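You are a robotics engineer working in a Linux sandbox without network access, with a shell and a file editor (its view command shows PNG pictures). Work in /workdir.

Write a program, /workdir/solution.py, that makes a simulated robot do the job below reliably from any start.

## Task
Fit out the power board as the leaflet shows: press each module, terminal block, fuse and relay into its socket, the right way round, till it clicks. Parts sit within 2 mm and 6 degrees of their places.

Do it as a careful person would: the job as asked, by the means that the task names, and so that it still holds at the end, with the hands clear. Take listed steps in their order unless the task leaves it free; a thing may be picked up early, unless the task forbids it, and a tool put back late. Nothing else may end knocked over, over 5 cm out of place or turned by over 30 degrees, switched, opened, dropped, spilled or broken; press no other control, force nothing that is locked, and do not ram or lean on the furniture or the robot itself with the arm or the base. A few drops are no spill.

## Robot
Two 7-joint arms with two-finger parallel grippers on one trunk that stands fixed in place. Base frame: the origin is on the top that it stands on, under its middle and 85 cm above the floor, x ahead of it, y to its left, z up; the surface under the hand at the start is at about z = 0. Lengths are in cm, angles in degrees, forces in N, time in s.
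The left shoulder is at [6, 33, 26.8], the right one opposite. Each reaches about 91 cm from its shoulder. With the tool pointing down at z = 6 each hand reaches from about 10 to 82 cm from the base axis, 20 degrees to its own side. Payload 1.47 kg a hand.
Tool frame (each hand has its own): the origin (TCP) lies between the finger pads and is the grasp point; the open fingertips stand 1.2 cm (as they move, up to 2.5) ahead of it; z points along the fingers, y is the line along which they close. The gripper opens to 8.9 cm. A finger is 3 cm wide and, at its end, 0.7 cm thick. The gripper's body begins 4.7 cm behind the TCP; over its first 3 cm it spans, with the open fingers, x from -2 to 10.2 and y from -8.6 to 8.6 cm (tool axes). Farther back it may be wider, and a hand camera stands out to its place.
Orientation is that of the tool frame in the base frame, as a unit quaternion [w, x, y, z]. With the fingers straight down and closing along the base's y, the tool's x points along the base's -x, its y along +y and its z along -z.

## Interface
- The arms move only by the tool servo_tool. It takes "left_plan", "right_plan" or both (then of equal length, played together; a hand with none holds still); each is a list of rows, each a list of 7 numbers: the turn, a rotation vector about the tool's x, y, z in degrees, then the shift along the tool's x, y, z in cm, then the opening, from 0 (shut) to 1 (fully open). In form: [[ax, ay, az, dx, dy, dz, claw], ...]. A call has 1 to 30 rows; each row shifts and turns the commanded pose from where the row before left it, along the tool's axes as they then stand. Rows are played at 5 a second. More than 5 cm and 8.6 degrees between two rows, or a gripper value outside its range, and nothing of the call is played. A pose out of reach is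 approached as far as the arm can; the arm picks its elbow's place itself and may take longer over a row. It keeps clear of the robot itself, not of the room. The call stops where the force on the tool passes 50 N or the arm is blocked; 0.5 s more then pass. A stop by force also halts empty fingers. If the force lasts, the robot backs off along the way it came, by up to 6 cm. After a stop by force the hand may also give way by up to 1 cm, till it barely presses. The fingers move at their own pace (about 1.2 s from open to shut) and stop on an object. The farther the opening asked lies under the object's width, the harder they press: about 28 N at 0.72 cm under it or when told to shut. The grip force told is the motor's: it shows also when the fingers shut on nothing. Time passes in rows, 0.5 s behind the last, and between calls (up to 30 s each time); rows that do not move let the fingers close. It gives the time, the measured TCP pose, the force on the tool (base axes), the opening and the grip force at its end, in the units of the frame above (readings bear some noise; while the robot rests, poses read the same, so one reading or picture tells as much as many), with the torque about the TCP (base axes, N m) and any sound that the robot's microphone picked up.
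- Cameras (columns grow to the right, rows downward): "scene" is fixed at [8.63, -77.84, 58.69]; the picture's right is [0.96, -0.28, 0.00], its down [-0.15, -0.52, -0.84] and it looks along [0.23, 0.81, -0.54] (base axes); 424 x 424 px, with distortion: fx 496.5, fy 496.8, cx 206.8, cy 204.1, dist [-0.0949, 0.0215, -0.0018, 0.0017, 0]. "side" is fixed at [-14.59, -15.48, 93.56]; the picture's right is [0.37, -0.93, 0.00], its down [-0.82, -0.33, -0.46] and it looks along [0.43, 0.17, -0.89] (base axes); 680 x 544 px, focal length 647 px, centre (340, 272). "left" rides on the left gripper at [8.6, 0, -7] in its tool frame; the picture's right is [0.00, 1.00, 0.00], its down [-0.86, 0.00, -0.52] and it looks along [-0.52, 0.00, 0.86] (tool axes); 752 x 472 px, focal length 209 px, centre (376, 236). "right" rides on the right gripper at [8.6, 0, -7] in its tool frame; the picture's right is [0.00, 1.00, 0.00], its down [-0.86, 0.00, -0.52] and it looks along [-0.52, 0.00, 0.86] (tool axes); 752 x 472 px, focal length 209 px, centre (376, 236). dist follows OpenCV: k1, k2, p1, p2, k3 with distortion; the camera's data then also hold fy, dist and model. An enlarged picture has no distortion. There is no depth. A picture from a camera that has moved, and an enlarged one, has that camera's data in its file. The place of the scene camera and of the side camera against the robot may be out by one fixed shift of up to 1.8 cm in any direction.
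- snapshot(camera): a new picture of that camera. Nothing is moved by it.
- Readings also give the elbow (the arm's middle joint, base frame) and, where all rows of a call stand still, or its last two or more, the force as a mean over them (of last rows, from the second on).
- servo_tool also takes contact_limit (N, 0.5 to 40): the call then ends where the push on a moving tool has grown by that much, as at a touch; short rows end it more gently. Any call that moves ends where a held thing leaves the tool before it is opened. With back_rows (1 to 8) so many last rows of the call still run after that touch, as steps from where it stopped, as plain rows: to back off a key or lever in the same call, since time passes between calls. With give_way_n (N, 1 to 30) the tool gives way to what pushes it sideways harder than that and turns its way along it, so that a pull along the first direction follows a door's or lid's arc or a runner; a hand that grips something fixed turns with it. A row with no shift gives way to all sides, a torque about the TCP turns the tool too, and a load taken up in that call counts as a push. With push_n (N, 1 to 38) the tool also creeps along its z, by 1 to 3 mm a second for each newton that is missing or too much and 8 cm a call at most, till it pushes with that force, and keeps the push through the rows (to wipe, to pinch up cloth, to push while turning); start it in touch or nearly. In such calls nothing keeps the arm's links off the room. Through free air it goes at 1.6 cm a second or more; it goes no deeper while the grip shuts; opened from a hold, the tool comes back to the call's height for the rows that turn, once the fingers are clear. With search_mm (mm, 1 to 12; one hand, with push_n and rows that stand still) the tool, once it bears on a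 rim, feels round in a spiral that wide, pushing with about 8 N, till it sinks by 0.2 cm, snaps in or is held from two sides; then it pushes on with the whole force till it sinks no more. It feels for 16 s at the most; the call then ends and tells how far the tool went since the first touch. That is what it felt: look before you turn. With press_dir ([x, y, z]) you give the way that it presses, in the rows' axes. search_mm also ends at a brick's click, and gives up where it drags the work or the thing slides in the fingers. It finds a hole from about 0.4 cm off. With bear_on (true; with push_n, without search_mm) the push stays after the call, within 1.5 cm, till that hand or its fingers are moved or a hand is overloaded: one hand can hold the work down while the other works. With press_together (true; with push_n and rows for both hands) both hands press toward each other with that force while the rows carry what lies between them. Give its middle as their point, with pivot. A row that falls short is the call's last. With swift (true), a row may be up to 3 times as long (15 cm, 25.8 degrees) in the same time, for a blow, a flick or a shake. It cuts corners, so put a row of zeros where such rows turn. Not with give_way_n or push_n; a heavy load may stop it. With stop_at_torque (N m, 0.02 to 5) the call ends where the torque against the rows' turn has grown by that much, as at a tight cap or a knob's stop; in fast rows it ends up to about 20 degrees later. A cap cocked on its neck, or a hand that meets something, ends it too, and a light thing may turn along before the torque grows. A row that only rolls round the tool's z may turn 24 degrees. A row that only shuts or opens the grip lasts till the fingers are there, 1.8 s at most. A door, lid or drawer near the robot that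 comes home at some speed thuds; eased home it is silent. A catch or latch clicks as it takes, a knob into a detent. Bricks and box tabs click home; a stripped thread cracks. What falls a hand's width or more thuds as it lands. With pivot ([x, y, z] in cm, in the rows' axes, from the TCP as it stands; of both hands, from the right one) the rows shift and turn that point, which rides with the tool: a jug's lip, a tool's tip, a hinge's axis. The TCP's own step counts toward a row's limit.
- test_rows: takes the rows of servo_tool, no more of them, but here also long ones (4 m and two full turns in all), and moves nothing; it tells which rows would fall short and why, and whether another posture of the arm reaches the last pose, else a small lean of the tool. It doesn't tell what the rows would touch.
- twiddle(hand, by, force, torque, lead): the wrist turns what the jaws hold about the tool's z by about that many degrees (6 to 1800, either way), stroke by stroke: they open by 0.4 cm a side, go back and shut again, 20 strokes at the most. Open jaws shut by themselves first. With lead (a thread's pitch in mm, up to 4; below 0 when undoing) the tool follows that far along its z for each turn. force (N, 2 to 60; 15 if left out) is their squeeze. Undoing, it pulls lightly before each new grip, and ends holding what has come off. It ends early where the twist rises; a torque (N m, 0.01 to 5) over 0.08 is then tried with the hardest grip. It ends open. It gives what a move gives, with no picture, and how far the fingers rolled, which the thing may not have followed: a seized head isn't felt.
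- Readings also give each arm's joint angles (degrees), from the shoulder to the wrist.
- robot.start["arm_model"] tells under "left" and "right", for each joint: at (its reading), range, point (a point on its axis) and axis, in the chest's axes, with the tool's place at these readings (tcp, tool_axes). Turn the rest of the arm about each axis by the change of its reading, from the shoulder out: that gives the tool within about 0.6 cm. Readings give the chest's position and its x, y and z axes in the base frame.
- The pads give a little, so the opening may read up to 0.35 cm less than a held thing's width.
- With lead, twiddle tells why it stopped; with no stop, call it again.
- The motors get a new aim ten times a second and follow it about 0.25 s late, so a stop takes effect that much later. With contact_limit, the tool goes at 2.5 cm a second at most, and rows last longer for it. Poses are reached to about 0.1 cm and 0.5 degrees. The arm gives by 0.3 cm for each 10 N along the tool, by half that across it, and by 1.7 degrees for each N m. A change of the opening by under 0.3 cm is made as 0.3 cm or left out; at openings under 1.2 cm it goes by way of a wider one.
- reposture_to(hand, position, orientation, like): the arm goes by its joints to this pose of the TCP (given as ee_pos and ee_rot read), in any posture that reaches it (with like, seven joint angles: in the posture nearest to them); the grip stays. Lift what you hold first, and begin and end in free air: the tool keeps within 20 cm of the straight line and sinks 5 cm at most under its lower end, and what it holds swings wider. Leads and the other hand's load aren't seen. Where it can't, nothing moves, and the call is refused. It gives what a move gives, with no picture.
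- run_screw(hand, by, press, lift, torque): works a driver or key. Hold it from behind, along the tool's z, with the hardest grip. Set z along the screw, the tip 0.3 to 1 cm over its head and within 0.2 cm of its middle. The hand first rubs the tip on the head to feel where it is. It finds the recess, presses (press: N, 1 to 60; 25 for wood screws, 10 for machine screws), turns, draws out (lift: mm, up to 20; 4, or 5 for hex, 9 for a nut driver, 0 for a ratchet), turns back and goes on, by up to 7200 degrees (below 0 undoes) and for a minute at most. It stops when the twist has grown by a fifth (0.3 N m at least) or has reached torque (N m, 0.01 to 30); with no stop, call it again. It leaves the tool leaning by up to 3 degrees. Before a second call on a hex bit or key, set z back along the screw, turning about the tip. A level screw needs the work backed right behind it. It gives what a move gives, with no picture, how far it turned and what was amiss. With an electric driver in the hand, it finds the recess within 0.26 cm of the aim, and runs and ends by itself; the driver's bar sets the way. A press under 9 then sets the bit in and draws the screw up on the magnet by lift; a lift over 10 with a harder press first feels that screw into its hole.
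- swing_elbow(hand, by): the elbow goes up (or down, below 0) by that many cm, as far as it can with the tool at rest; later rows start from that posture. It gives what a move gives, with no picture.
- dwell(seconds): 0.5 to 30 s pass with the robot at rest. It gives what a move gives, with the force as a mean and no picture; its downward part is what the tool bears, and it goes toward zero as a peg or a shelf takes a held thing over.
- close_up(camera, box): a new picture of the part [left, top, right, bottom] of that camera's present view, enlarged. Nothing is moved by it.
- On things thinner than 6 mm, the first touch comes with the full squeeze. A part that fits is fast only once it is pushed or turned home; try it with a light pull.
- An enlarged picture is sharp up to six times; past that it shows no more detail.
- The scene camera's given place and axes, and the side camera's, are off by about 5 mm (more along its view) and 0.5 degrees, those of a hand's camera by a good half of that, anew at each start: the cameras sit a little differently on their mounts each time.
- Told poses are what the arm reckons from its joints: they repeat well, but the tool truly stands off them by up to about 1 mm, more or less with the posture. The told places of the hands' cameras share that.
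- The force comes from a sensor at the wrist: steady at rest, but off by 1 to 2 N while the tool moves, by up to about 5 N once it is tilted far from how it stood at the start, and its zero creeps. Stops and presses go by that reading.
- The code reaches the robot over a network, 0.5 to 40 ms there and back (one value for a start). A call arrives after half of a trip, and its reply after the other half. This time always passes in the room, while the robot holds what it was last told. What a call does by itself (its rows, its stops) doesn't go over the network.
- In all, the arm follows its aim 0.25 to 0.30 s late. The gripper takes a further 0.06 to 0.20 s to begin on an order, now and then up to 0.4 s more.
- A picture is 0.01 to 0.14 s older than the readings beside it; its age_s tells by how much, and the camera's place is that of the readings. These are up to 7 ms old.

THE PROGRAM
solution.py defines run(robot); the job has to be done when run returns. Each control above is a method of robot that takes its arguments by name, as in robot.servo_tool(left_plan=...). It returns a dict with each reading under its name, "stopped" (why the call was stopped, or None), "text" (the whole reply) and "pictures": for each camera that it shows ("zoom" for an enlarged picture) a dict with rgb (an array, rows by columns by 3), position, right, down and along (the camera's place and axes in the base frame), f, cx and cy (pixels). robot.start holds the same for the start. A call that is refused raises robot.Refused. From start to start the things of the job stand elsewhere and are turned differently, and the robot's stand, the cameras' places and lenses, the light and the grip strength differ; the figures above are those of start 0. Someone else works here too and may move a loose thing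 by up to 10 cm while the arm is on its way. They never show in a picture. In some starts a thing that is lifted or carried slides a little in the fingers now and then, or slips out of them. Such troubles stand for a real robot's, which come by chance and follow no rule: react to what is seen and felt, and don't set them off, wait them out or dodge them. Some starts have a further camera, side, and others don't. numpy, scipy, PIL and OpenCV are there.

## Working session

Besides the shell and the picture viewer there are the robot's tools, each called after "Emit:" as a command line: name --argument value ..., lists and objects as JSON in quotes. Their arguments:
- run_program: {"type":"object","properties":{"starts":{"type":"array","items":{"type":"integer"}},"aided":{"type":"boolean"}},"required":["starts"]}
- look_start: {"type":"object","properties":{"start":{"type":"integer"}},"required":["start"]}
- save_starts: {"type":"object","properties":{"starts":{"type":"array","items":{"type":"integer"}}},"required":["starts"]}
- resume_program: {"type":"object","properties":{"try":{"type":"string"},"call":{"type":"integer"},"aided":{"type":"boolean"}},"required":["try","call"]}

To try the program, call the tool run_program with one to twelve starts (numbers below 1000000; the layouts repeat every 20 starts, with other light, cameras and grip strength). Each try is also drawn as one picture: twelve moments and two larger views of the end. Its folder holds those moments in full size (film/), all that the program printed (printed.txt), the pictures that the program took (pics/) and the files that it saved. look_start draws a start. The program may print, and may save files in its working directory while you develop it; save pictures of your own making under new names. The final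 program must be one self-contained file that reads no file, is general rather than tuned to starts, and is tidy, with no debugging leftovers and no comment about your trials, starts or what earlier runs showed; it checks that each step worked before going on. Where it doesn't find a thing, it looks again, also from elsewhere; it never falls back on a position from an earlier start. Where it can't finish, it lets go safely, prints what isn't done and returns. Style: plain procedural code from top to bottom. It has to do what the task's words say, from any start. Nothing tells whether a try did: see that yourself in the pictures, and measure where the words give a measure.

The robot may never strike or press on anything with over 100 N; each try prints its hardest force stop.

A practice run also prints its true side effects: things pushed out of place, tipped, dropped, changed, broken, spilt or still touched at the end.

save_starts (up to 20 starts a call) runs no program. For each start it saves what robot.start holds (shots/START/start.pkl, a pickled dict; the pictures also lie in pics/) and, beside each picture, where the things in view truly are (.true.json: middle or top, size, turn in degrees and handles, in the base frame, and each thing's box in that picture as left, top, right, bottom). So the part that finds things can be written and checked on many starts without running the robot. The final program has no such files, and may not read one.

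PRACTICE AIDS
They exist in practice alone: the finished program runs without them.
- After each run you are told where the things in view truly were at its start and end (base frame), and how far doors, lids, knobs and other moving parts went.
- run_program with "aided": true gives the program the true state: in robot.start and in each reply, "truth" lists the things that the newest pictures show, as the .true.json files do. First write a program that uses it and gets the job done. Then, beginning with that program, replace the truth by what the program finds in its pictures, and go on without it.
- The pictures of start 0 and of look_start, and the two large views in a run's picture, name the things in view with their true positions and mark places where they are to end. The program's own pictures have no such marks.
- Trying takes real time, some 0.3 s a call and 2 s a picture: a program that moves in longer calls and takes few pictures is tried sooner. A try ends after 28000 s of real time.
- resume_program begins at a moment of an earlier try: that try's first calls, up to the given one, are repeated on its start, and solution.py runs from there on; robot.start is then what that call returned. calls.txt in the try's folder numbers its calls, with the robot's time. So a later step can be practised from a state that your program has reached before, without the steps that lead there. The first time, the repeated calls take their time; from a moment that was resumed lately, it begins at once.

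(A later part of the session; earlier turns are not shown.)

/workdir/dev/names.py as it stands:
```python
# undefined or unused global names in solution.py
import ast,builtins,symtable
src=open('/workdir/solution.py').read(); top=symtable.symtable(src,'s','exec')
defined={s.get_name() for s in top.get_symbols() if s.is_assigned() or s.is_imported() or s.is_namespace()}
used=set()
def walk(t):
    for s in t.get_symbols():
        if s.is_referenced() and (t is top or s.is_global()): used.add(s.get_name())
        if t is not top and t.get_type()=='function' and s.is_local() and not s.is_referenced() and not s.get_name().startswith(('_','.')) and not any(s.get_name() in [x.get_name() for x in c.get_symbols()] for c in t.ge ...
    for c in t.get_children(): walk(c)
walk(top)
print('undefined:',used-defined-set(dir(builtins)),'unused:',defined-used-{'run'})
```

```bash
cd /workdir; cat src/j_plan.py
```

```text
# ---------------------------------------------------------------- choosing grips

LEANS = (0, 3, -3, 8, -8, 15, -15, 25, -25, 35, -35, 45, -45)


def reach_along(origins, direction, solids):
    """How far parallel rays get before they meet one of the solids, which count as sharp boxes or, with no core, as balls."""
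    axes, half = solids[:, :9].reshape(-1, 3, 3), solids[:, 12:15] + solids[:, 15:]
    local = (origins @ axes.transpose(1, 0, 2).reshape(3, -1)).reshape(len(origins), -1, 3) - np.einsum("nj,njk->nk", solids[:, 9:12], axes)
    slope = direction @ axes
    slope = np.where(abs(slope) < 1e-9, 1e-9, slope)
    a, b = (-half - local) / slope, (half - local) / slope
    near, far = np.minimum(a, b).max(-1), np.maximum(a, b).min(-1)
    for k in np.flatnonzero(~solids[:, 12:15].any(1)):
        middle = -local[:, k] @ slope[k]
        squared = solids[k, 15] ** 2 - (local[:, k] ** 2).sum(1) + middle ** 2
        half_chord = np.sign(squared) * np.sqrt(abs(squared))
        near[:, k], far[:, k] = middle - half_chord, middle + half_chord
    return np.where((near <= far) & (far > 0), near, np.inf).min(1)


def grips_along(handle, frame, obstacles, play):
    """The best grips on a handle with the tool turned as frame, in the part's frame. Each goes as deep as the obstacles allow."""
    low, high = np.array(handle.low), np.array(handle.high)
    closing = abs(frame[:3, 1]) > 0.5
    width = (high - low)[closing][0]
    spans = [[0.0] if shut else np.linspace(-0.5, 0.5, 17)[1::2] * size for shut, size in zip(closing, high - low)]
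    face = np.array(list(itertools.product(*spans))) @ frame[:3, :3]
    frame = pose(frame[:3, :3], (low + high) / 2)
    xs = np.arange(-90, 91) * 0.05

    def room(lanes, half_width):
        starts = np.array(list(itertools.product(xs, np.outer([1, -1], width / 2 + lanes).ravel(), [-6.0])))
        depths = reach_along(carry(frame, starts), frame[:3, 2], obstacles).reshape(len(xs), -1).min(1) - 6
        return minimum_filter1d(depths, 2 * half_width + 1)

    limit = np.minimum(room(np.linspace(0.05, play + 0.82, 6), 32), room(np.linspace(play + 1, play + 1.5, 3), 20) + 0.55)
    tips = np.minimum(limit, min(face[:, 2].max() + 0.5, face[:, 2].min() + 2.0))
    inside = np.minimum(tips[:, None] - 0.1 - face[:, 2], 1.5 - abs(face[:, 0] - xs[:, None]))
    hold = np.clip(inside / 0.4, 0, 1).mean(1) * np.prod((high - low)[~closing])
    firmness = hold / (hold + 0.12) - 0.01 * abs(xs) - 0.05 * (play < 0.5)
    best = [k for k in np.argsort(-firmness) if firmness[k] > 0.07]
    best = best[:1] + [k for k in best if abs(k - best[0]) > 10][:1]
    return [Record(pose=frame @ shift(xs[k], 0, tips[k] - fingertip(width)), width=width, opening=max(width + 2 * play, 1.3),
                   firmness=firmness[k]) for k in best]


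def close_to(point, solids):
    return solids[[gaps(np.array([[*point, 0]]), solid[None], 9)[0] < 7 for solid in solids]]


def grips_on(kind, toward, obstacles, leans):
    """Grips that come from about the direction toward; all in the part's frame."""
    obstacles, found = close_to(kind.middle, np.concatenate([obstacles, kind.solids])), []
    for (axis, handle), lean in itertools.product(kind.handles, leans):
        closing = np.eye(3)[axis]
        if abs(toward @ closing) < 0.7:
            approach = unit(toward - toward @ closing * closing)
            frame = pose(np.array([np.cross(closing, approach), closing, approach]).T) @ turn(y=lean)
            for play in (0.6, 0.25):
                found += grips_along(handle, frame, obstacles, play)
    found += [Record(**{**vars(grip), "pose": grip.pose @ turn(z=180)}) for grip in found]
    return sorted(found, key=lambda grip: -grip.firmness + 0.1 * (1 - grip.pose[:3, 2] @ toward))


def solids_around(cell, thing):
    """Everything on the bench but thing. Of what looks like parts, only as many count as are still loose."""
    solids = [fixed_solids(cell)]
    for paint in PAINTS:
        likely = sorted((other for other in cell.loose if other.kind.paint == paint), key=lambda other: -rank(cell, other))
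        solids += [placed(other.pose, other.kind.solids) for other in likely[:sum(wanted(cell, kind) for kind in KINDS if kind.paint == paint)]
                   if other is not thing and rank(cell, other) > 0.7 * other.kind.sure]
    return np.concatenate(solids)


def finger_obstacles(cell, thing):
    """What the fingers have to keep out of around a loose part, in the part's frame."""
    return placed(inverse(thing.pose), close_to(middle_of(thing), np.concatenate([solids_around(cell, thing), cell.berth])))


def backed_off(T):
    """The place on the tool's line of approach where it is clear of all that lies on the bench."""
    return T @ shift(z=-7.5 / max(-T[2, 2], 0.6))


def cost_at(cell, arm, T, opening, solids):
    """How awkward it is for an arm to bring its hand in to T, and the posture that it does it in."""
    shape, limits = hand_shape(round(opening, 1)), np.concatenate([solids, cell.stand, arm.other.at_rest])
    postures = postures_for(arm, T)
    postures = postures[awkwardness(arm, postures) < 9]
    if not len(postures) or not len(postures_for(arm, backed_off(T))):
        return np.inf, None
    room = min(gaps(moved(T @ shift(z=-back), shape.body), limits).min() for back in (0, 4, 8))
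    berth = min(gaps(moved(T, shape.tips), cell.berth).min(), gaps(moved(T, shape.body), cell.berth).min() - 0.4)
    if room < 0.4 or berth < -0.15 or gaps(moved(T, shape.tips), cell.stand).min() < 0.3:
        return np.inf, None
    clearance = arm_gaps(arm, postures, limits)
    costs = awkwardness(arm, postures) + np.where(clearance > TRAVEL_GAP, 0.6 * (4 - clearance), np.inf)
    failures = sum(who is arm and np.all(np.less(apart(T, where), (3, 20))) for who, where in cell.failed)
    return costs.min() + 1.5 * max(0, 2 - room) + 4 * max(0, 0.5 - berth) + 6 * failures, postures[costs.argmin()]


def seats_of(cell, part):
    """The poses in which a part sits right: a fuse goes in either way round."""
    return [cell.board @ part.seat @ turn(z=yaw) for yaw in ((0, 180) if part.kind.either_way else (0,))]


def cost_of_fitting(cell, arm, part, grip):
    return min(cost_at(cell, arm, seat @ grip.pose, grip.opening, fixed_solids(cell))[0] for seat in seats_of(cell, part))


def socket_solids(cell, part):
    """What the fingers meet around a part's socket, in the part's frame."""
    return placed(inverse(cell.board @ part.seat @ shift(z=part.kind.overlap - 0.1)), fixed_solids(cell))


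def tried_before(cell, T):
    """How often fingers have set out for just this place in vain, whichever hand it was and whichever way round."""
    return sum(np.linalg.norm(T[:3, 3] - where[:3, 3]) < 0.7 and abs((T * where)[:3, 1:3].sum(0)).min() > 0.97 for _, where in cell.failed)


def pickups(cell, thing, grips, count):
    """The handiest ways for either arm to take these grips on a loose part, the best first."""
    solids, found = solids_around(cell, thing), []
    for grip in sorted(grips[:900], key=lambda grip: tried_before(cell, thing.pose @ grip.pose)):
        T = thing.pose @ grip.pose
        if len(found) < count and T[2, 2] < -0.6:
            for arm in cell.arms:
                cost, posture = cost_at(cell, arm, T, grip.opening, solids)
                if cost < np.inf:
                    cost += 4 * (1 + T[2, 2]) - 30 * grip.firmness + 8 * tried_before(cell, T)
                    found.append(Record(arm=arm, grip=grip, posture=posture, cost=cost, taking=None))
    return sorted(found, key=lambda pickup: pickup.cost)


def plan_direct(cell, part, thing):
    """One hand takes the part so that it can also put it in."""
    obstacles = np.concatenate([finger_obstacles(cell, thing), socket_solids(cell, part)])
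    grips = grips_on(part.kind, np.array([0, 0, -1.0]), obstacles, (0, 10, -10, 20, -20, 30, -30))
    for grip in grips:
        grip.firmness -= 1.5 * (1 + grip.pose[2, 2])
    options = pickups(cell, thing, sorted([grip for grip in grips if grip.firmness > 0.25], key=lambda grip: -grip.firmness), 16)
    for option in options:
        option.cost += cost_of_fitting(cell, option.arm, part, option.grip)
    return min((option for option in options if option.cost < np.inf), key=lambda option: option.cost, default=None)


def taking_grips(cell, part):
    """The grips with which the second hand takes a part over."""
    below = solids_of([block(9, 9, (-9, part.kind.cut), None)])
    grips = grips_on(part.kind, np.array([0, 0, -1.0]), np.concatenate([socket_solids(cell, part), below]), (0,))
    return [grip for grip in grips if grip.firmness > max(0.4, grips[0].firmness - 0.2) and abs(grip.pose[:2, 3]).max() < 0.1
            and grip.opening > grip.width + 1]


def finger_space(grip, margin):
    """The room that the fingers need to come in to a grip and to close, in the part's frame."""
    tip, blocks = max(fingertip(grip.width), fingertip(grip.opening)) + margin, []
    for side, (half, thick, back) in itertools.product((1, -1), ((1.6, 0.72, 0), (0.9, 1.4, 0.65))):
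        blocks.append(block(half + margin, (side * grip.width / 2, side * (grip.opening / 2 + thick + margin)), (tip - 9, tip - back), None))
    return solids_of(blocks, grip.pose)


def plan_meeting(cell, giver, giving, taking):
    """Where the part is to be held so that both arms get at it, and their postures there."""
    taker, arms, grips = giver.other, (giver, giver.other), (giving, taking)
    shapes = [hand_shape(round(grip.opening, 1)) for grip in grips]
    if min(gaps(moved(grips[k].pose, shapes[k].body), placed(grips[1 - k].pose, shapes[1 - k].solids)).min() for k in (0, 1)) < 0.4:
        return None
    across = unit(taking.pose[:3, 2] - giving.pose[:3, 2]) * giver.side
    up = -taking.pose[:3, 2] - giving.pose[:3, 2] + [1e-3, 2e-3, 0]
    up = unit(up - up @ across * across)
    level = pose(np.array([np.cross(across, up), across, up]))
    solids, options = surroundings(cell, giver, False), []
    for _ in range(450):
        place = cell.random.uniform((18, -22, 8), (40, 22, 26))
        T = shift(*place) @ turn(z=cell.random.uniform(-50, 50)) @ turn(*cell.random.uniform(-1, 1, 2) * (30, 45)) @ level
        if min(gaps(moved(T @ grip.pose, shape.coarse), solids).min() for grip, shape in zip(grips, shapes)) > 2:
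            costs = [awkwardness(arm, postures_for(arm, T @ grip.pose @ shift(z=-3))).min(initial=99) for arm, grip in zip(arms, grips)]
            options.append((sum(costs) + 0.4 * place[2] + 1.5 * on_board(cell, place), T))
    for cost, T in sorted(options, key=lambda option: option[0])[:8]:
        first, _ = free_postures(giver, T @ giving.pose, solids, np.zeros(7))
        if len(first):
            first = first[awkwardness(giver, first).argmin()]
            both = np.concatenate([solids, arm_solids(giver, first, giving.opening)])
            second = [free_postures(taker, T @ taking.pose @ shift(z=-back), both, np.zeros(7))[0] for back in (0, 7)]
            if cost < 27 and all(map(len, second)):
                return Record(pose=T, cost=cost, postures=(first, second[0][awkwardness(taker, second[0]).argmin()]))
    return None


def plan_handover(cell, part, thing, least_firmness):
    """One hand takes the part by its lower half, and the other takes it from there the right way up."""
    around, down, options = finger_obstacles(cell, thing), -thing.pose[2, :3], []
    for taking in taking_grips(cell, part):
        grips = grips_on(part.kind, down, np.concatenate([around, finger_space(taking, 0.07)]), LEANS)
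        for option in pickups(cell, thing, [grip for grip in grips if grip.firmness > least_firmness], 12):
            spread = np.degrees(np.arccos(np.clip(option.grip.pose[:3, 2] @ taking.pose[:3, 2], -1, 1)))
            option.cost += cost_of_fitting(cell, option.arm.other, part, taking) - 15 * taking.firmness + 0.08 * max(0, spread - 100)
            option.taking = taking
            options.append(option)
    planned = []
    for option in sorted(options, key=lambda option: option.cost)[:14]:
        option.meeting = option.cost < np.inf and len(planned) < 4 and plan_meeting(cell, option.arm, option.grip, option.taking)
        planned += [option] if option.meeting else []
    return min(planned, key=lambda option: option.cost + option.meeting.cost, default=None)


def room_about(cell, place, solids):
    """How far from a place on the bench there is room for the fingers all round; close by, the bench also has to be level."""
    radii = np.arange(0.5, 10.1, 0.5)
    funnel = np.array([[(r * np.cos(a), r * np.sin(a), max(0.3, r - 4.7), 0) for a in np.arange(24) * np.pi / 12] for r in radii]) + [*place, 0]
    level = abs(ground(cell, funnel[..., :3].reshape(-1, 3)) - place[2]).reshape(len(radii), -1) < 0.05
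    return 0.5 * np.cumprod((gaps(funnel, solids) > 0.25).all(1) & (level.all(1) | (radii > 3))).sum()


def free_spots(cell, near):
    """Level places on the bench with room for the fingers all round; the roomiest and those close to near first."""
    solids, spots = np.concatenate([solids_around(cell, None), cell.stand]), []
    places = carry(cell.site, [(x, y, 0) for x in np.arange(-14, 5.0) for y in np.arange(-34, 35.0)])
    places[:, 2] = ground(cell, places)
    for place in places[(places[:, 0] > 17) & ~on_board(cell, places, 2) & (np.linalg.norm((places - near)[:, :2], axis=1) > 4)]:
        room = room_about(cell, place, solids)
        if room >= 3:
            headroom = gaps(np.array([[*place + [0, 0, 14], 0]]), solids, 11)[0]
            spots.append((np.linalg.norm(place[:2] - near[:2]) - 2.5 * headroom - 25 * np.sqrt(room), place))
    spaced = []
    for _, place in sorted(spots, key=lambda spot: spot[0]):
        spaced += [place] if all(np.linalg.norm(place - other) > 2.9 for other in spaced) else []
    return spaced


def plan_pinch(cell, thing):
    """A way to lift a part that lies awkwardly: the fingers close level, if need be across its corners."""
    kind, around, grips = thing.kind, finger_obstacles(cell, thing), []
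    flattest = thing.pose[:2, abs(thing.pose[2, :3]).argmin()]
    for yaw in arctan(flattest[1], flattest[0]) + np.arange(0, 180, 10):
        level = shift(*carry(thing.pose, kind.body)) @ turn(z=yaw)
        x, y, z = carry(inverse(level) @ thing.pose, kind.corners).T
        handle = block(0.45, (y.min(), y.max()), (z.min(), min(z.max(), 0.3)), None)
        askew = np.degrees(np.arccos(min(abs(level[:3, 1] @ thing.pose[:3, :3]).max(), 1)))
        for lean, play in itertools.product(LEANS, (0.6, 0.25)):
            for grip in grips_along(handle, DOWN @ turn(y=lean), placed(inverse(level) @ thing.pose, around), play):
                firmness = grip.firmness - 0.006 * askew
                grips += [Record(**{**vars(grip), "pose": inverse(thing.pose) @ level @ grip.pose @ turn(z=flip), "firmness": firmness})
                          for flip in (0, 180) if grip.firmness > 0.2]
    return next(iter(pickups(cell, thing, sorted(grips, key=lambda grip: -grip.firmness), 16)), None)
```

```bash
cd /workdir; cat src/k_handle.py src/l_fit.py src/m_run.py
```

```text
# ---------------------------------------------------------------- picking up, putting down and passing from hand to hand

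def held(cell, arm):
    return tool(cell, arm) @ arm.load.in_hand


def view_of(cell, arm, kind, T, covers=(), shadowless=False):
    """A close picture of the part at T, taken at rest."""
    settle(cell)
    view = bench_view(cell, arm, carry(T, kind.middle), kind.radius + 1.0)
    view.blockers += covers
    view.shadowless = shadowless
    return view


def close_in(cell, arm, kind, T, grip, covers=()):
    """Looks at the part, comes closer, looks again, and lines the open fingers up just short of it. Returns its pose."""
    views = []
    short = fingertip(grip.width) - carry(inverse(grip.pose), kind.corners)[:, 2].min() + 0.5
    for last in (False, True):
        views.append(view_of(cell, arm, kind, T, covers, bool(covers)))
        T, merit = track(cell, kind, views, T, [(0.2, 0.2, 0.2, 0, 0, 0)])
        if merit < 0.15:
            raise Setback(f"the {kind.name} is no longer where it was")
        move(cell, arm, T @ grip.pose @ shift(z=-short - 0.4 * (not last)), 1.5, contact_limit=6)
    return T


def slide_over(cell, arm, kind, T, grip):
    """Slides the open fingers over the part. A grip that reaches down to the bench goes by touch."""
    goal = T @ grip.pose
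    tips = carry(goal, [(x, y * grip.opening / 2, fingertip(grip.width)) for x in (-1.6, 1.6) for y in (-1, 1)])
    height = (tips[:, 2] - ground(cell, tips)).min()
    by_touch = height < 0.6 and tips[:, 2].min() < carry(T, kind.corners)[:, 2].min() + 0.12
    stopped = glide(cell, arm, goal @ shift(z=by_touch * (min(height, 0) - 0.25)), 0.3, contact_limit=3)
    if by_touch and not stopped:
        glide(cell, arm, goal @ shift(z=max(height, 0) + 0.25), 0.05, contact_limit=2)
    if carry(inverse(goal), tool(cell, arm)[:3, 3])[2] < min(height, 0) - 0.3:
        raise Setback(f"the fingers met something on their way to the {kind.name}")


def grasp(cell, arm, kind, T, grip):
    slide_over(cell, arm, kind, T, grip)
    if abs(set_fingers(cell, arm, grip.width - 0.75 if grip.width > 1.2 and grip.firmness < 0.6 else 0) - grip.width) > 0.25:
        set_fingers(cell, arm, grip.opening)
        raise Setback(f"the {kind.name} did not come squarely between the fingers")
    arm.load = Record(kind=kind, grip=grip, in_hand=between_pads(inverse(tool(cell, arm)) @ T, grip))


def pinch(cell, arm, kind, T, grip):
    """Closes the fingers bit by bit on a part that may turn between them."""
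    slide_over(cell, arm, kind, T, grip)
    for under in (0.4, 0.8, 1.2):
        if set_fingers(cell, arm, grip.width - under) > 0.3 and reading(cell, arm, "gripper_force") > 10:
            arm.load = Record(kind=kind, grip=grip, in_hand=inverse(tool(cell, arm)) @ T)
            return
    set_fingers(cell, arm, grip.opening)
    raise Setback(f"the {kind.name} did not stay between the fingers")


def between_pads(in_hand, grip):
    """The part's pose in the hand once the pads have squared and centred it."""
    off = in_hand @ grip.pose
    return shift(off[0, 3], 0, off[2, 3]) @ turn(y=turn_vector(off[:3, :3])[1]) @ inverse(grip.pose)


def seen_in_hand(cell, kind, view, T):
    """Where a picture shows a part that was held at T. A part that slides between the pads is likeliest to slide down."""
    down_the_pads = (view.tool @ turn(y=arctan(-view.tool[2, 0], -view.tool[2, 2])))[:3, :3]
    return track(cell, kind, [view], T, [(0.02, 0.01, 0.4, 0, 1, 0), (0.15, 0.03, 0.3, 0.4, 6, 0.4)], down_the_pads)


def check_hold(cell, arm):
    """Looks how the part sits in the hand, in case it has slid."""
    load = arm.load
    if abs(reading(cell, arm, "opening") - load.grip.width) > 0.25:
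        raise Setback(f"the {load.kind.name} is no longer squarely between the fingers")
    view = view_of(cell, arm, load.kind, held(cell, arm), shadowless=True)
    seen, merit = seen_in_hand(cell, load.kind, view, view.tool @ load.in_hand)
    if merit < 0.02:
        raise Setback(f"the {load.kind.name} has shifted in the fingers")
    load.in_hand = inverse(view.tool) @ seen
    return view


def approach(cell, arm, T, opening, posture):
    """Brings the hand onto its line of approach to T. A place that it sets out for again and again gets less favoured."""
    park(cell, arm.other)
    set_fingers(cell, arm, opening)
    cell.failed.append((arm, T))
    if not visit(cell, arm, [backed_off(T)], posture):
        raise Setback(f"the {arm.name} arm finds no way to the part")


def pick_up(cell, thing, pickup, take=grasp):
    arm, grip = pickup.arm, pickup.grip
    approach(cell, arm, thing.pose @ grip.pose, grip.opening, pickup.posture)
    cell.loose = [other for other in cell.loose if other is not thing]
    take(cell, arm, thing.kind, close_in(cell, arm, thing.kind, thing.pose, grip), grip)
    lifted = shift(z=1.2) @ aim(cell, arm)
    stopped = glide(cell, arm, lifted, 0.6)
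    if stopped not in (None, OUT_OF_REACH):
        raise Setback(f"the {thing.kind.name} did not come up: {stopped}")
    move(cell, arm, shift(z=-1.2) @ backed_off(lifted), 2.5)


def release(cell, arm, play=0.2):
    set_fingers(cell, arm, max(arm.load.grip.opening, reading(cell, arm, "opening") + 2 * play))
    arm.load = None


def open_and_leave(cell, arm, distance, play=0.2):
    release(cell, arm, play)
    move(cell, arm, aim(cell, arm) @ shift(z=-distance), 1.0, contact_limit=10)


def set_down_here(cell, arm):
    """Lowers what the hand holds till it touches, and lets go."""
    kind = arm.load.kind
    corners = carry(held(cell, arm), kind.corners)
    drop = (corners[:, 2] - ground(cell, corners)).min()
    if not glide(cell, arm, shift(z=0.8 - drop) @ aim(cell, arm), 1.5, contact_limit=4):
        glide(cell, arm, shift(z=-1.4) @ aim(cell, arm), 0.08, contact_limit=2)
    cell.loose.append(Record(kind=kind, pose=held(cell, arm), score=9))
    open_and_leave(cell, arm, 8, 0.6)


def put_down(cell, arm):
    """Sets what the hand holds down in the open."""
    load, T = arm.load, tool(cell, arm)
    axes = pose(T[:3, :3]) if T[2, 2] < -0.7 else DOWN
    park(cell, arm.other)
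    for place in free_spots(cell, T[:3, 3]):
        poses = []
        for yaw in range(0, 360, 30):
            lying = turn(z=yaw) @ axes @ load.in_hand
            lowest = min(carry(lying, load.kind.corners)[:, 2].min(), moved(turn(z=yaw) @ axes, hand_shape(round(arm.opening, 1)).tips)[:, 2].min())
            goal = shift(*place - carry(lying, load.kind.middle) * [1, 1, 0] - [0, 0, lowest]) @ turn(z=yaw) @ axes
            if cost_at(cell, arm, goal, arm.opening, solids_around(cell, None))[0] < 8:
                poses.append(shift(z=7.5) @ goal)
        if visit(cell, arm, poses):
            return set_down_here(cell, arm)
    raise Setback(f"the {arm.name} hand finds no place to put the {load.kind.name} down")


def right_way_round(kind, view, T):
    """Whether a view of the part's top agrees with T better than with T turned about its upright."""
    lens = evidence_about(view, carry(T, kind.middle))
    scores = [exact_score(kind, lens, fit_pose(kind.model, T @ turn(z=yaw), [view], (0.05, 0.05, 0.05, 1, 1, 1), (0.06, 0.03))[0])[0]
              for yaw in (0, 90, 180, 270)]
    return kind.either_way or scores[0] > max(scores) - 0.3


def meet(cell, giver, taking, meeting):
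    """Brings the part to the meeting place and the other hand to where it sees it, choosing another place if need be."""
    load = giver.load
    for _ in range(4):
        if (meeting and visit(cell, giver, [meeting.pose @ inverse(load.in_hand)], meeting.postures[0])
                and visit(cell, giver.other, [held(cell, giver) @ taking.pose @ shift(z=-7)], meeting.postures[1])):
            return
        meeting = plan_meeting(cell, giver, Record(pose=inverse(load.in_hand), opening=load.grip.opening), taking)
    raise Setback("the hands find no way to meet")


def hand_over(cell, giver, plan):
    """The other hand takes the part with the grip that it is put in with."""
    taker, kind, taking = giver.other, giver.load.kind, plan.taking
    check_hold(cell, giver)
    set_fingers(cell, taker, taking.opening)
    meet(cell, giver, taking, plan.meeting)
    first = check_hold(cell, giver)
    covers = [(hand_shape(round(giver.opening, 1)).model, tool(cell, giver))]
    second = view_of(cell, taker, kind, held(cell, giver), covers, True)
    seen, _ = track(cell, kind, [second], held(cell, giver), [(0.15, 0.15, 0.15, 0, 0, 0)])
    as_it_seemed = right_way_round(kind, second, seen)
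    between_arms = shift(*(seen - held(cell, giver))[:3, 3])
    second.eye = inverse(between_arms) @ second.eye
    squared, _ = fit_pose(kind.model, held(cell, giver), [first, second], (0.03, 0.03, 0.03, 2, 2, 2), (0.08, 0.05, 0.03, 0.015))
    grasp(cell, taker, kind, close_in(cell, taker, kind, between_arms @ squared, taking, covers), taking)
    open_and_leave(cell, giver, 7)
    check_hold(cell, taker)
    park(cell, giver)
    if not as_it_seemed:
        raise Setback(f"the {kind.name} is not the way round that it seemed")


# ---------------------------------------------------------------- putting a part in

TRIAL_PRESS, HARDEST_PRESS = 18, 32
CLICKS = ("snap", "click")


def board_nearby(cell, arm, part):
    """The board's pose as this arm has it in its present posture; the board has a little play in its brackets."""
    view = look(cell, arm, carry(cell.board, part.seat[:3, 3]), 6.5)
    view.blockers += fitted_covers(cell, cell.board) + [(part.kind.model, held(cell, arm) if arm.load else cell.board @ part.seat)]
    board, support = fit_pose(BOARD, cell.board, [view], (0.1, 0.1, 0.05, 0.05, 0.05, 0.3), (0.25, 0.15, 0.1, 0.06, 0.03), cell.board @ part.seat)
    if support < 0.22:
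        cell.board_lost = True
        raise Setback("the power board is not where it was")
    return board


def press(cell, arm, force, unloaded, lowest):
    """Pushes down step by step up to a force, giving way to the sides, till it clicks or the tool is at the height lowest."""
    for _ in range(20):
        felt = reading(cell, arm, "wrist_force") - unloaded
        if felt[2] > force or tool(cell, arm)[2, 3] < lowest:
            return False
        move(cell, arm, shift(*np.clip(0.02 * felt[:2], -0.12, 0.12), -np.clip(0.035 * (force - felt[2]), 0.06, 0.15)) @ aim(cell, arm))
        if any(sound in cell.now["text"].partition("heard:")[2] for sound in CLICKS):
            return True
    return False


def try_socket(cell, arm, kind, seat, aside):
    """Sets the held part on its socket and presses, hard only once it begins to sink. Returns whether it clicked."""
    home = seat @ inverse(arm.load.in_hand) @ shift(x=aside)
    move(cell, arm, shift(z=kind.pins + 0.3) @ home, 0.5, contact_limit=4)
    unloaded = reading(cell, arm, "wrist_force")
    glide(cell, arm, shift(z=0.2) @ home, 0.1, contact_limit=3)
    touched = tool(cell, arm)[2, 3]
    clicked = press(cell, arm, TRIAL_PRESS, unloaded, home[2, 3] - 0.3)
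    if not clicked and tool(cell, arm)[2, 3] < max(touched - 0.15, home[2, 3] + kind.pins - 0.25):
        clicked = press(cell, arm, HARDEST_PRESS, unloaded, home[2, 3] - 0.3)
    glide(cell, arm, tool(cell, arm))
    return clicked


def put_in(cell, arm, part):
    """Lines the held part up over its socket, presses it in and lets go. Returns whether it clicked."""
    kind, load, seats = part.kind, arm.load, seats_of(cell, part)
    if not visit(cell, arm, [shift(z=6.5) @ seat @ inverse(load.in_hand) for seat in seats]):
        cell.failed += [(arm, seat @ inverse(load.in_hand)) for seat in seats]
        raise Setback(f"the {arm.name} arm finds no way to the {kind.name}'s socket")
    on_board_as = inverse(cell.board) @ min(seats, key=lambda seat: apart(seat, held(cell, arm))[1])
    check_hold(cell, arm)
    seat = board_nearby(cell, arm, part) @ on_board_as
    for aside in (0, -0.12, 0.12, 0, -0.24, 0.24):
        move(cell, arm, shift(z=kind.pins + 1.2) @ seat @ inverse(load.in_hand), 1.5, contact_limit=5)
        check_hold(cell, arm)
        seat = board_nearby(cell, arm, part) @ on_board_as
        clicked = try_socket(cell, arm, kind, seat, aside)
        if not clicked:
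            check_hold(cell, arm)
        if clicked or (inverse(seat) @ held(cell, arm))[2, 3] < kind.pins - 0.3:
            open_and_leave(cell, arm, 3)
            return clicked
    raise Setback(f"the {kind.name} does not enter its socket")


def standing_in_socket(cell, arm, part):
    """Looks at the socket. Returns the part's pose there against its seat, or None if it is not seen to stand in it."""
    settle(cell)
    board, kind = board_nearby(cell, arm, part), part.kind
    view = view_of(cell, arm, kind, board @ part.seat, [(BOARD, board)] + fitted_covers(cell, board))
    fits = [track(cell, kind, [view], board @ part.seat @ shift(z=height), [(0.02, 0.02, 0.15, 2, 2, 1)], board[:3, :3])
            for height in (0, 0.7 * kind.pins)]
    lens = evidence_about(view, carry(board @ part.seat, kind.middle))
    T, merit = max(fits, key=lambda fit: exact_score(kind, lens, fit[0])[0])
    return inverse(board @ part.seat) @ T if merit > 0.15 else None


def press_from_above(cell, arm, part):
    """Presses a part that stands in its socket home with the shut fingertips. Returns whether it clicked."""
    kind, seat = part.kind, cell.board @ part.seat
    move(cell, arm, shift(z=4) @ aim(cell, arm))
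    set_fingers(cell, arm, 0)
    solids = np.concatenate([fixed_solids(cell), placed(seat, kind.solids)])
    homes = [seat @ shift(z=kind.top + fingertip(0)) @ turn(z=yaw) @ DOWN for yaw in range(0, 360, 90)]
    homes = [T for T in homes if gaps(moved(T, hand_shape(0.0).tips), solids).min() > -0.05 and cost_at(cell, arm, T, 0, solids)[0] < np.inf]
    if not visit(cell, arm, [shift(z=6.5) @ T for T in homes]):
        raise Setback(f"the {arm.name} hand finds no way to press on the {kind.name}")
    settle(cell)
    home = board_nearby(cell, arm, part) @ inverse(cell.board) @ min(homes, key=lambda T: apart(T, tool(cell, arm))[1])
    move(cell, arm, shift(z=kind.pins + 0.5) @ home, 1.0, contact_limit=4)
    unloaded = reading(cell, arm, "wrist_force")
    glide(cell, arm, home, 0.1, contact_limit=3)
    clicked = press(cell, arm, HARDEST_PRESS, unloaded, home[2, 3] - 0.3)
    move(cell, arm, shift(z=3) @ tool(cell, arm), 1.0)
    set_fingers(cell, arm, 3.5)
    return clicked


def see_home(cell, arm, part, clicked):
    """Makes sure that the part is home, and presses it once more if it did not click."""
    part.fitted = clicked
    if not clicked and standing_in_socket(cell, arm, part) is not None:
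        part.fitted = press_from_above(cell, arm, part)
    if not part.fitted:
        standing = standing_in_socket(cell, arm, part)
        part.fitted = standing is not None and standing[2, 3] < 0.12
    move(cell, arm, shift(z=4.5) @ aim(cell, arm))
    if not part.fitted:
        raise Setback(f"the {part.kind.name} did not go home")


# ---------------------------------------------------------------- the job

ATTEMPTS = 16


def back_off(cell, arm):
    """Brings a hand clear of the other hand and of the bench. What will not come along is let go."""
    if arm.load and reading(cell, arm, "opening") < arm.asked + 0.12:
        arm.load = None
    if arm.load and arm.other.load:
        release(cell, arm)
    if not arm.load and arm.opening < 1.3:
        set_fingers(cell, arm, 1.3)
    T = tool(cell, arm)
    if apart(T, tool(cell, arm.other))[0] < 10 and not arm.load and T[2, 3] > 7:
        glide(cell, arm, T @ shift(z=-7), 1.5, contact_limit=12)
    elif T[2, 3] < 11.5:
        stopped = glide(cell, arm, shift(z=12 - T[2, 3]) @ T, 1.5, contact_limit=12)
        if arm.load and stopped not in (None, OUT_OF_REACH):
            release(cell, arm)
        if stopped:
            glide(cell, arm, backed_off(tool(cell, arm)), 1.5, contact_limit=12)


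def recover(cell):
    """Leaves both hands empty and clear after a setback. What one of them still holds is put down in the open."""
    for last in (False, False, True):
        settle(cell, 1.5)
        for arm in sorted(cell.arms, key=lambda arm: arm.load is not None):
            back_off(cell, arm)
        holder = next((arm for arm in cell.arms if arm.load), None)
        if holder is None:
            return
        try:
            return set_down_here(cell, holder) if last else put_down(cell, holder)
        except Exception as setback:
            print(setback)


def survey(cell):
    """Finds the board and takes a first look at the parts to both sides of it."""
    cell.site = None
    for arm in cell.arms:
        T = tool(cell, arm)
        if T[2, 3] < arm.shoulder[2] + 3:
            glide(cell, arm, shift(z=arm.shoulder[2] + 3 - T[2, 3]) @ T)
    find_board(cell)
    calibrate(cell)
    for side in (1, -1):
        scan(cell, cell.board[1, 3] + 20 * side, 0)


def fit_once(cell, part, thing, attempt):
    """Fits the part, or else moves it to where it is easier to get at."""
    stuck = attempt % 3 == 2 and sum(np.linalg.norm(T[:3, 3] - middle_of(thing)) < 4.5 for _, T in cell.failed) > 1
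    plan = None if stuck else plan_direct(cell, part, thing) or plan_handover(cell, part, thing, 0.1 if part.shifted else 0.2)
    if plan is None:
        plan, part.shifted = plan_pinch(cell, thing), True
        if plan is None:
            raise Setback(f"neither hand can get at the {part.kind.name}")
        pick_up(cell, thing, plan, pinch)
        return put_down(cell, plan.arm)
    arm = plan.arm
    pick_up(cell, thing, plan)
    if plan.taking:
        hand_over(cell, arm, plan)
        arm = arm.other
    else:
        check_hold(cell, arm)
    see_home(cell, arm, part, put_in(cell, arm, part))


def fit(cell, part):
    """Finds and fits one part, looking over the bench again after each setback."""
    seen = [middle_of(thing)[1] for thing in cell.loose if thing.kind is part.kind]
    part.last_seen, cell.failed, afresh = np.mean(seen or cell.board[1, 3]), [], False
    for attempt in range(ATTEMPTS):
        try:
            if cell.board_lost:
                find_board(cell)
            thing = find(cell, part, afresh) or find(cell, part, True)
            if thing is None:
                print(f"The {part.kind.name} is not to be found.")
                return
            fit_once(cell, part, thing, attempt)
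            afresh = False
        except Exception as setback:
            print(f"Setback with the {part.kind.name}: {setback}")
            afresh = True
            recover(cell)
        if part.fitted:
            return


def run(robot):
    cell = set_up(robot)
    for _ in range(3):
        try:
            survey(cell)
            break
        except Exception as setback:
            print(f"Setback while looking over the bench: {setback}")
            cell.board = None
            recover(cell)
    for part in cell.parts * 2:
        if cell.board is not None and not part.fitted:
            fit(cell, part)
    for arm in cell.arms:
        try:
            park(cell, arm)
        except Setback as setback:
            print(setback)
    missing = [part.kind.name for part in cell.parts if not part.fitted]
    print("Not done: " + ", ".join(missing) if missing else "All parts are in their sockets.")
```

```bash
cd /workdir; cat dev/x_drag.py; cat dev/devrun.py; cat dev/devlog.py; cat mk.sh
```

```text
def truth_of(cell,name):
    r=cell.robot.snapshot(camera='scene'); a=[t for t in r.get('truth',[]) if t['name']==name]
    for cam in('left','right'):
        if not a: r=cell.robot.snapshot(camera=cam); a=[t for t in r.get('truth',[]) if t['name']==name]
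    return a and (a[0]['centre'],a[0].get('yaw'))
def run(robot):
    cell=set_up(robot); survey(cell)
    for part,way in ((cell.parts[5],(-3,0)),(cell.parts[6],(-2,3))):
        part.last_seen=5; thing=find(cell,part,False); m=middle_of(thing); arm=cell.arms[0]
        top=carry(thing.pose,thing.kind.corners)[:,2].max()
        for lean,force in ((0,3),(25,3),(0,8)):
            set_fingers(cell,arm,0); tip=fingertip(0)
            poses=[shift(m[0]-0.15,m[1],top)@turn(z=yaw)@DOWN@turn(y=lean)@shift(-1.45*np.sign(lean)*-1,0,-tip) for yaw in (90,270)]
            park(cell,arm.other); ok=visit(cell,arm,[shift(z=7)@T for T in poses]); T=min(poses,key=lambda T:apart(T,tool(cell,arm))[1])
            move(cell,arm,shift(z=0.6)@T,1.5,contact_limit=4); settle(cell); f0=reading(cell,arm,'wrist_force')
            glide(cell,arm,shift(z=-0.5)@T,0.08,contact_limit=2)
            press(cell,arm,force,f0,T[2,3]-0.5); settle(cell)
            a=truth_of(cell,part.kind.name); f1=reading(cell,arm,'wrist_force')-f0; p0=tool(cell,arm)[:3,3]
            glide(cell,arm,shift(*way)@aim(cell,arm),0.4); settle(cell); f2=reading(cell,arm,'wrist_force')-f0; p1=tool(cell,arm)[:3,3]
            move(cell,arm,shift(z=7)@tool(cell,arm)); b=truth_of(cell,part.kind.name)
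            print(part.kind.name,'lean',lean,'F',f1,f2,'moved',p1-p0,'dz',p0[2]-T[2,3],a,b)
            if b: m=np.array(b[0])
            way=(0,-3) if way[0] else (0,3)
    save_log()
import traceback
def _wrap(name,after):
    f=globals()[name]
    def wrapped(*a,**k):
        t=time.process_time(); r=f(*a,**k); after(r,time.process_time()-t,*a,**k); return r
    globals()[name]=wrapped
def _plan(label):
    def after(r,dt,cell,*a):
        if r is None: note('PLAN',label,'none','%.1fs'%dt)
        elif hasattr(r,'grip'): note('PLAN',label,r.arm.name,gs(r.grip),'cost %.1f'%r.cost,'%.1fs'%dt,*(('\n     taking',gs(r.taking),'meet',r.meeting.pose[:3,3],'%.1f'%r.meeting.cost) if r.taking else ()))
        else: note('PLAN',label,r.arm.name,r.start[:3,3],r.way,'%.1fs'%dt)
    return after
for _n in('plan_direct','plan_handover','plan_pinch'): _wrap(_n,_plan(_n))
_wrap('standing_in_socket',lambda r,dt,*a: note('   STANDING',None if r is None else (r[:3,3],turn_vector(r[:3,:3]))))
_wrap('board_nearby',lambda r,dt,cell,arm,part: note('   board_nearby v',len(LOG)-1,carry(r,part.seat[:3,3])-carry(cell.board,part.seat[:3,3]),turn_vector(r[:3,:3]@cell.board[:3,:3].T)))
_wrap('right_way_round',lambda r,dt,*a: r or note('   WRONG WAY'))
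_wrap('try_socket',lambda r,dt,cell,arm,kind,seat,aside: note('   TRY aside',aside,'clicked',r,'height %.2f'%(inverse(seat)@held(cell,arm))[2,3],'home z %.2f'%(seat@inverse(arm.load.in_hand))[2,3]))
_wrap('calibrate',lambda r,dt,cell: note('BOARD',cell.board[:3,3],turn_vector(cell.board[:3,:3])))
_wrap('find_route',lambda r,dt,cell,arm,*a: (r is None or len(r)>1 or dt>1) and note('   route',arm.name,r and len(r),'%.1fs'%dt))
_fit=fit
def fit(cell,part):
    TAG[0]=part.kind.name; note('=====',part.kind.name,'t',cell.now['t'],'call',cell.robot.n); r=_fit(cell,part); note('===== RESULT',part.kind.name,part.fitted); save_log(); return r
_Setback=Setback
class Setback(_Setback):
    def __init__(s,m): super().__init__(m); note('SETBACK',who(2),m)
_run=run
def run(robot):
    try: _run(robot)
    except Exception: note(traceback.format_exc()); print(traceback.format_exc()[-1200:])
    finally: save_log(); print('t',CELL[0].now['t'],'calls',CELL[0].robot.n)
import pickle,time,sys
np.set_printoptions(precision=2,suppress=True,linewidth=200)
LOG=[]; TAG=['']; DEV=open('dev.txt','w'); CELL=[None]
def note(*a): print(*a,file=DEV,flush=True)
def who(n=2,depth=3):
    out=[];f=sys._getframe(n)
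    while f and len(out)<depth:
        if f.f_code.co_name not in('call','glide','move','look','_look','bench_view','view_of','wrapped','<genexpr>','<lambda>'): out.append(f.f_code.co_name)
        f=f.f_back
    return '<'.join(out)
class Spy:
    def __init__(s,real): s.real=real; s.start=real.start; s.Refused=real.Refused; s.n=0; s.last=None
    def __getattr__(s,name):
        def call(**k):
            s.n+=1
            try: r=getattr(s.real,name)(**k)
            except s.real.Refused as e: note('#',s.n,who(),name,'REFUSED',str(e)[:200],k.get('like')); raise
            s.last=r
            if name in('servo_tool','reposture_to'):
                h=k.get('hand') or ('left' if 'left_plan' in k else 'right'); opts={a:b for a,b in k.items() if 'plan' not in a and a not in('hand','position','orientation','like')}
                extra=' | '.join(l for l in r['text'].split('\n') if not l.startswith(('t:','left_','right_','chest')) and l.strip() and 'joints allow' not in l and 'stops so far' not in l and 'head pan' not in l)
                note(f"#{s.n} t{r['t']:.1f} {who()} {h[0]}",opts or '',np.array(r[h+'_ee_pos']),*(('q',np.round(r[h+'_joint angles']).astype(int)) if name[0]=='r' else ('F',np.array(r[h+'_wrist_force']),'w',r[h+'_opening'],'g',r[h+'_gripper_force'])),extra[:400],'STOP '+r['stopped'] if r['stopped'] and r['stopped'] not in extra else '')
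            return r
        return call
_set_up=set_up
def set_up(robot):
    CELL[0]=_set_up(Spy(robot)); return CELL[0]
_look=look
def look(cell,arm,target,half):
    v=_look(cell,arm,target,half); r=cell.robot.last; p=r['pictures']['zoom']
    v.number=len(LOG)
    LOG.append(dict(tag=TAG[0],caller=who(1),call=cell.robot.n,hand=arm.name,t=cell.now['t'],png=cv2.imencode('.png',p['rgb'][...,::-1])[1],tool=v.tool,eye=v.eye,f=v.f,centre=v.centre,white=arm.white.copy(),opening=arm.opening,target=np.array(target),
        truth=r.get('truth'),mount=arm.mount.copy(),zero=arm.zero.copy(),board=cell.board,other=(tool(cell,arm.other),arm.other.opening,reading(cell,arm.other,'joint angles')),joints=reading(cell,arm,'joint angles'),fits=[],load=arm.load and (arm.load.kind.name,arm.load.in_hand.copy())))
    return v
_track=track
def track(cell,kind,views,T,spread,axes=np.eye(3)):
    R,s=_track(cell,kind,views,T,spread,axes); A=views[-1].tool[:3,:3]
    note('   track',who(1,2),'v',[v.number for v in views],'sup %.2f'%s,'d(tool)',(carry(R,kind.middle)-carry(T,kind.middle))@A,turn_vector(R[:3,:3]@T[:3,:3].T)@A)
    for v in views: LOG[v.number]['fits'].append((kind.name,R,T))
    return R,s
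_pose_in=pose_in
def pose_in(cell,kind,views,target,radius):
    r=_pose_in(cell,kind,views,target,radius)
    if len(views)>1 or r.score>2: note('   pose_in',kind.name,[v.number for v in views],middle_of(r),'tilt %.0f score %.1f merit %.2f lead %.1f'%(np.degrees(np.arccos(r.pose[2,2])),r.score,r.merit,r.lead))
    for v in views: LOG[v.number]['fits'].append((kind.name,r.pose,None))
    return r
def save_log(): pickle.dump(LOG,open('log.pkl','wb'))
def gs(g): return f"ax{abs(g.pose[:3,1]).argmax()} w{g.width:.2f}/{g.opening:.1f} f{g.firmness:.2f} tip {carry(g.pose,(0,0,fingertip(g.width)))} z {g.pose[:3,2]}"

_recover=recover
def recover(cell):
    e=sys.exc_info()[1]
    if e is not None and not isinstance(e,_Setback): note('EXC',traceback.format_exc()); print(traceback.format_exc()[-600:])
    _recover(cell)
#!/bin/bash
# usage: mk.sh [dev files to append]
cd /workdir; cat src/[a-z]_*.py > solution.py; for f in "$@"; do echo >> solution.py; cat dev/$f >> solution.py; done; python3 -m py_compile solution.py && wc -l solution.py
mkdir -p /tmp/imp && cd /tmp/imp && python3 -c "import runpy; runpy.run_path('/workdir/solution.py'); print('imports')" && python3 /workdir/dev/names.py
```

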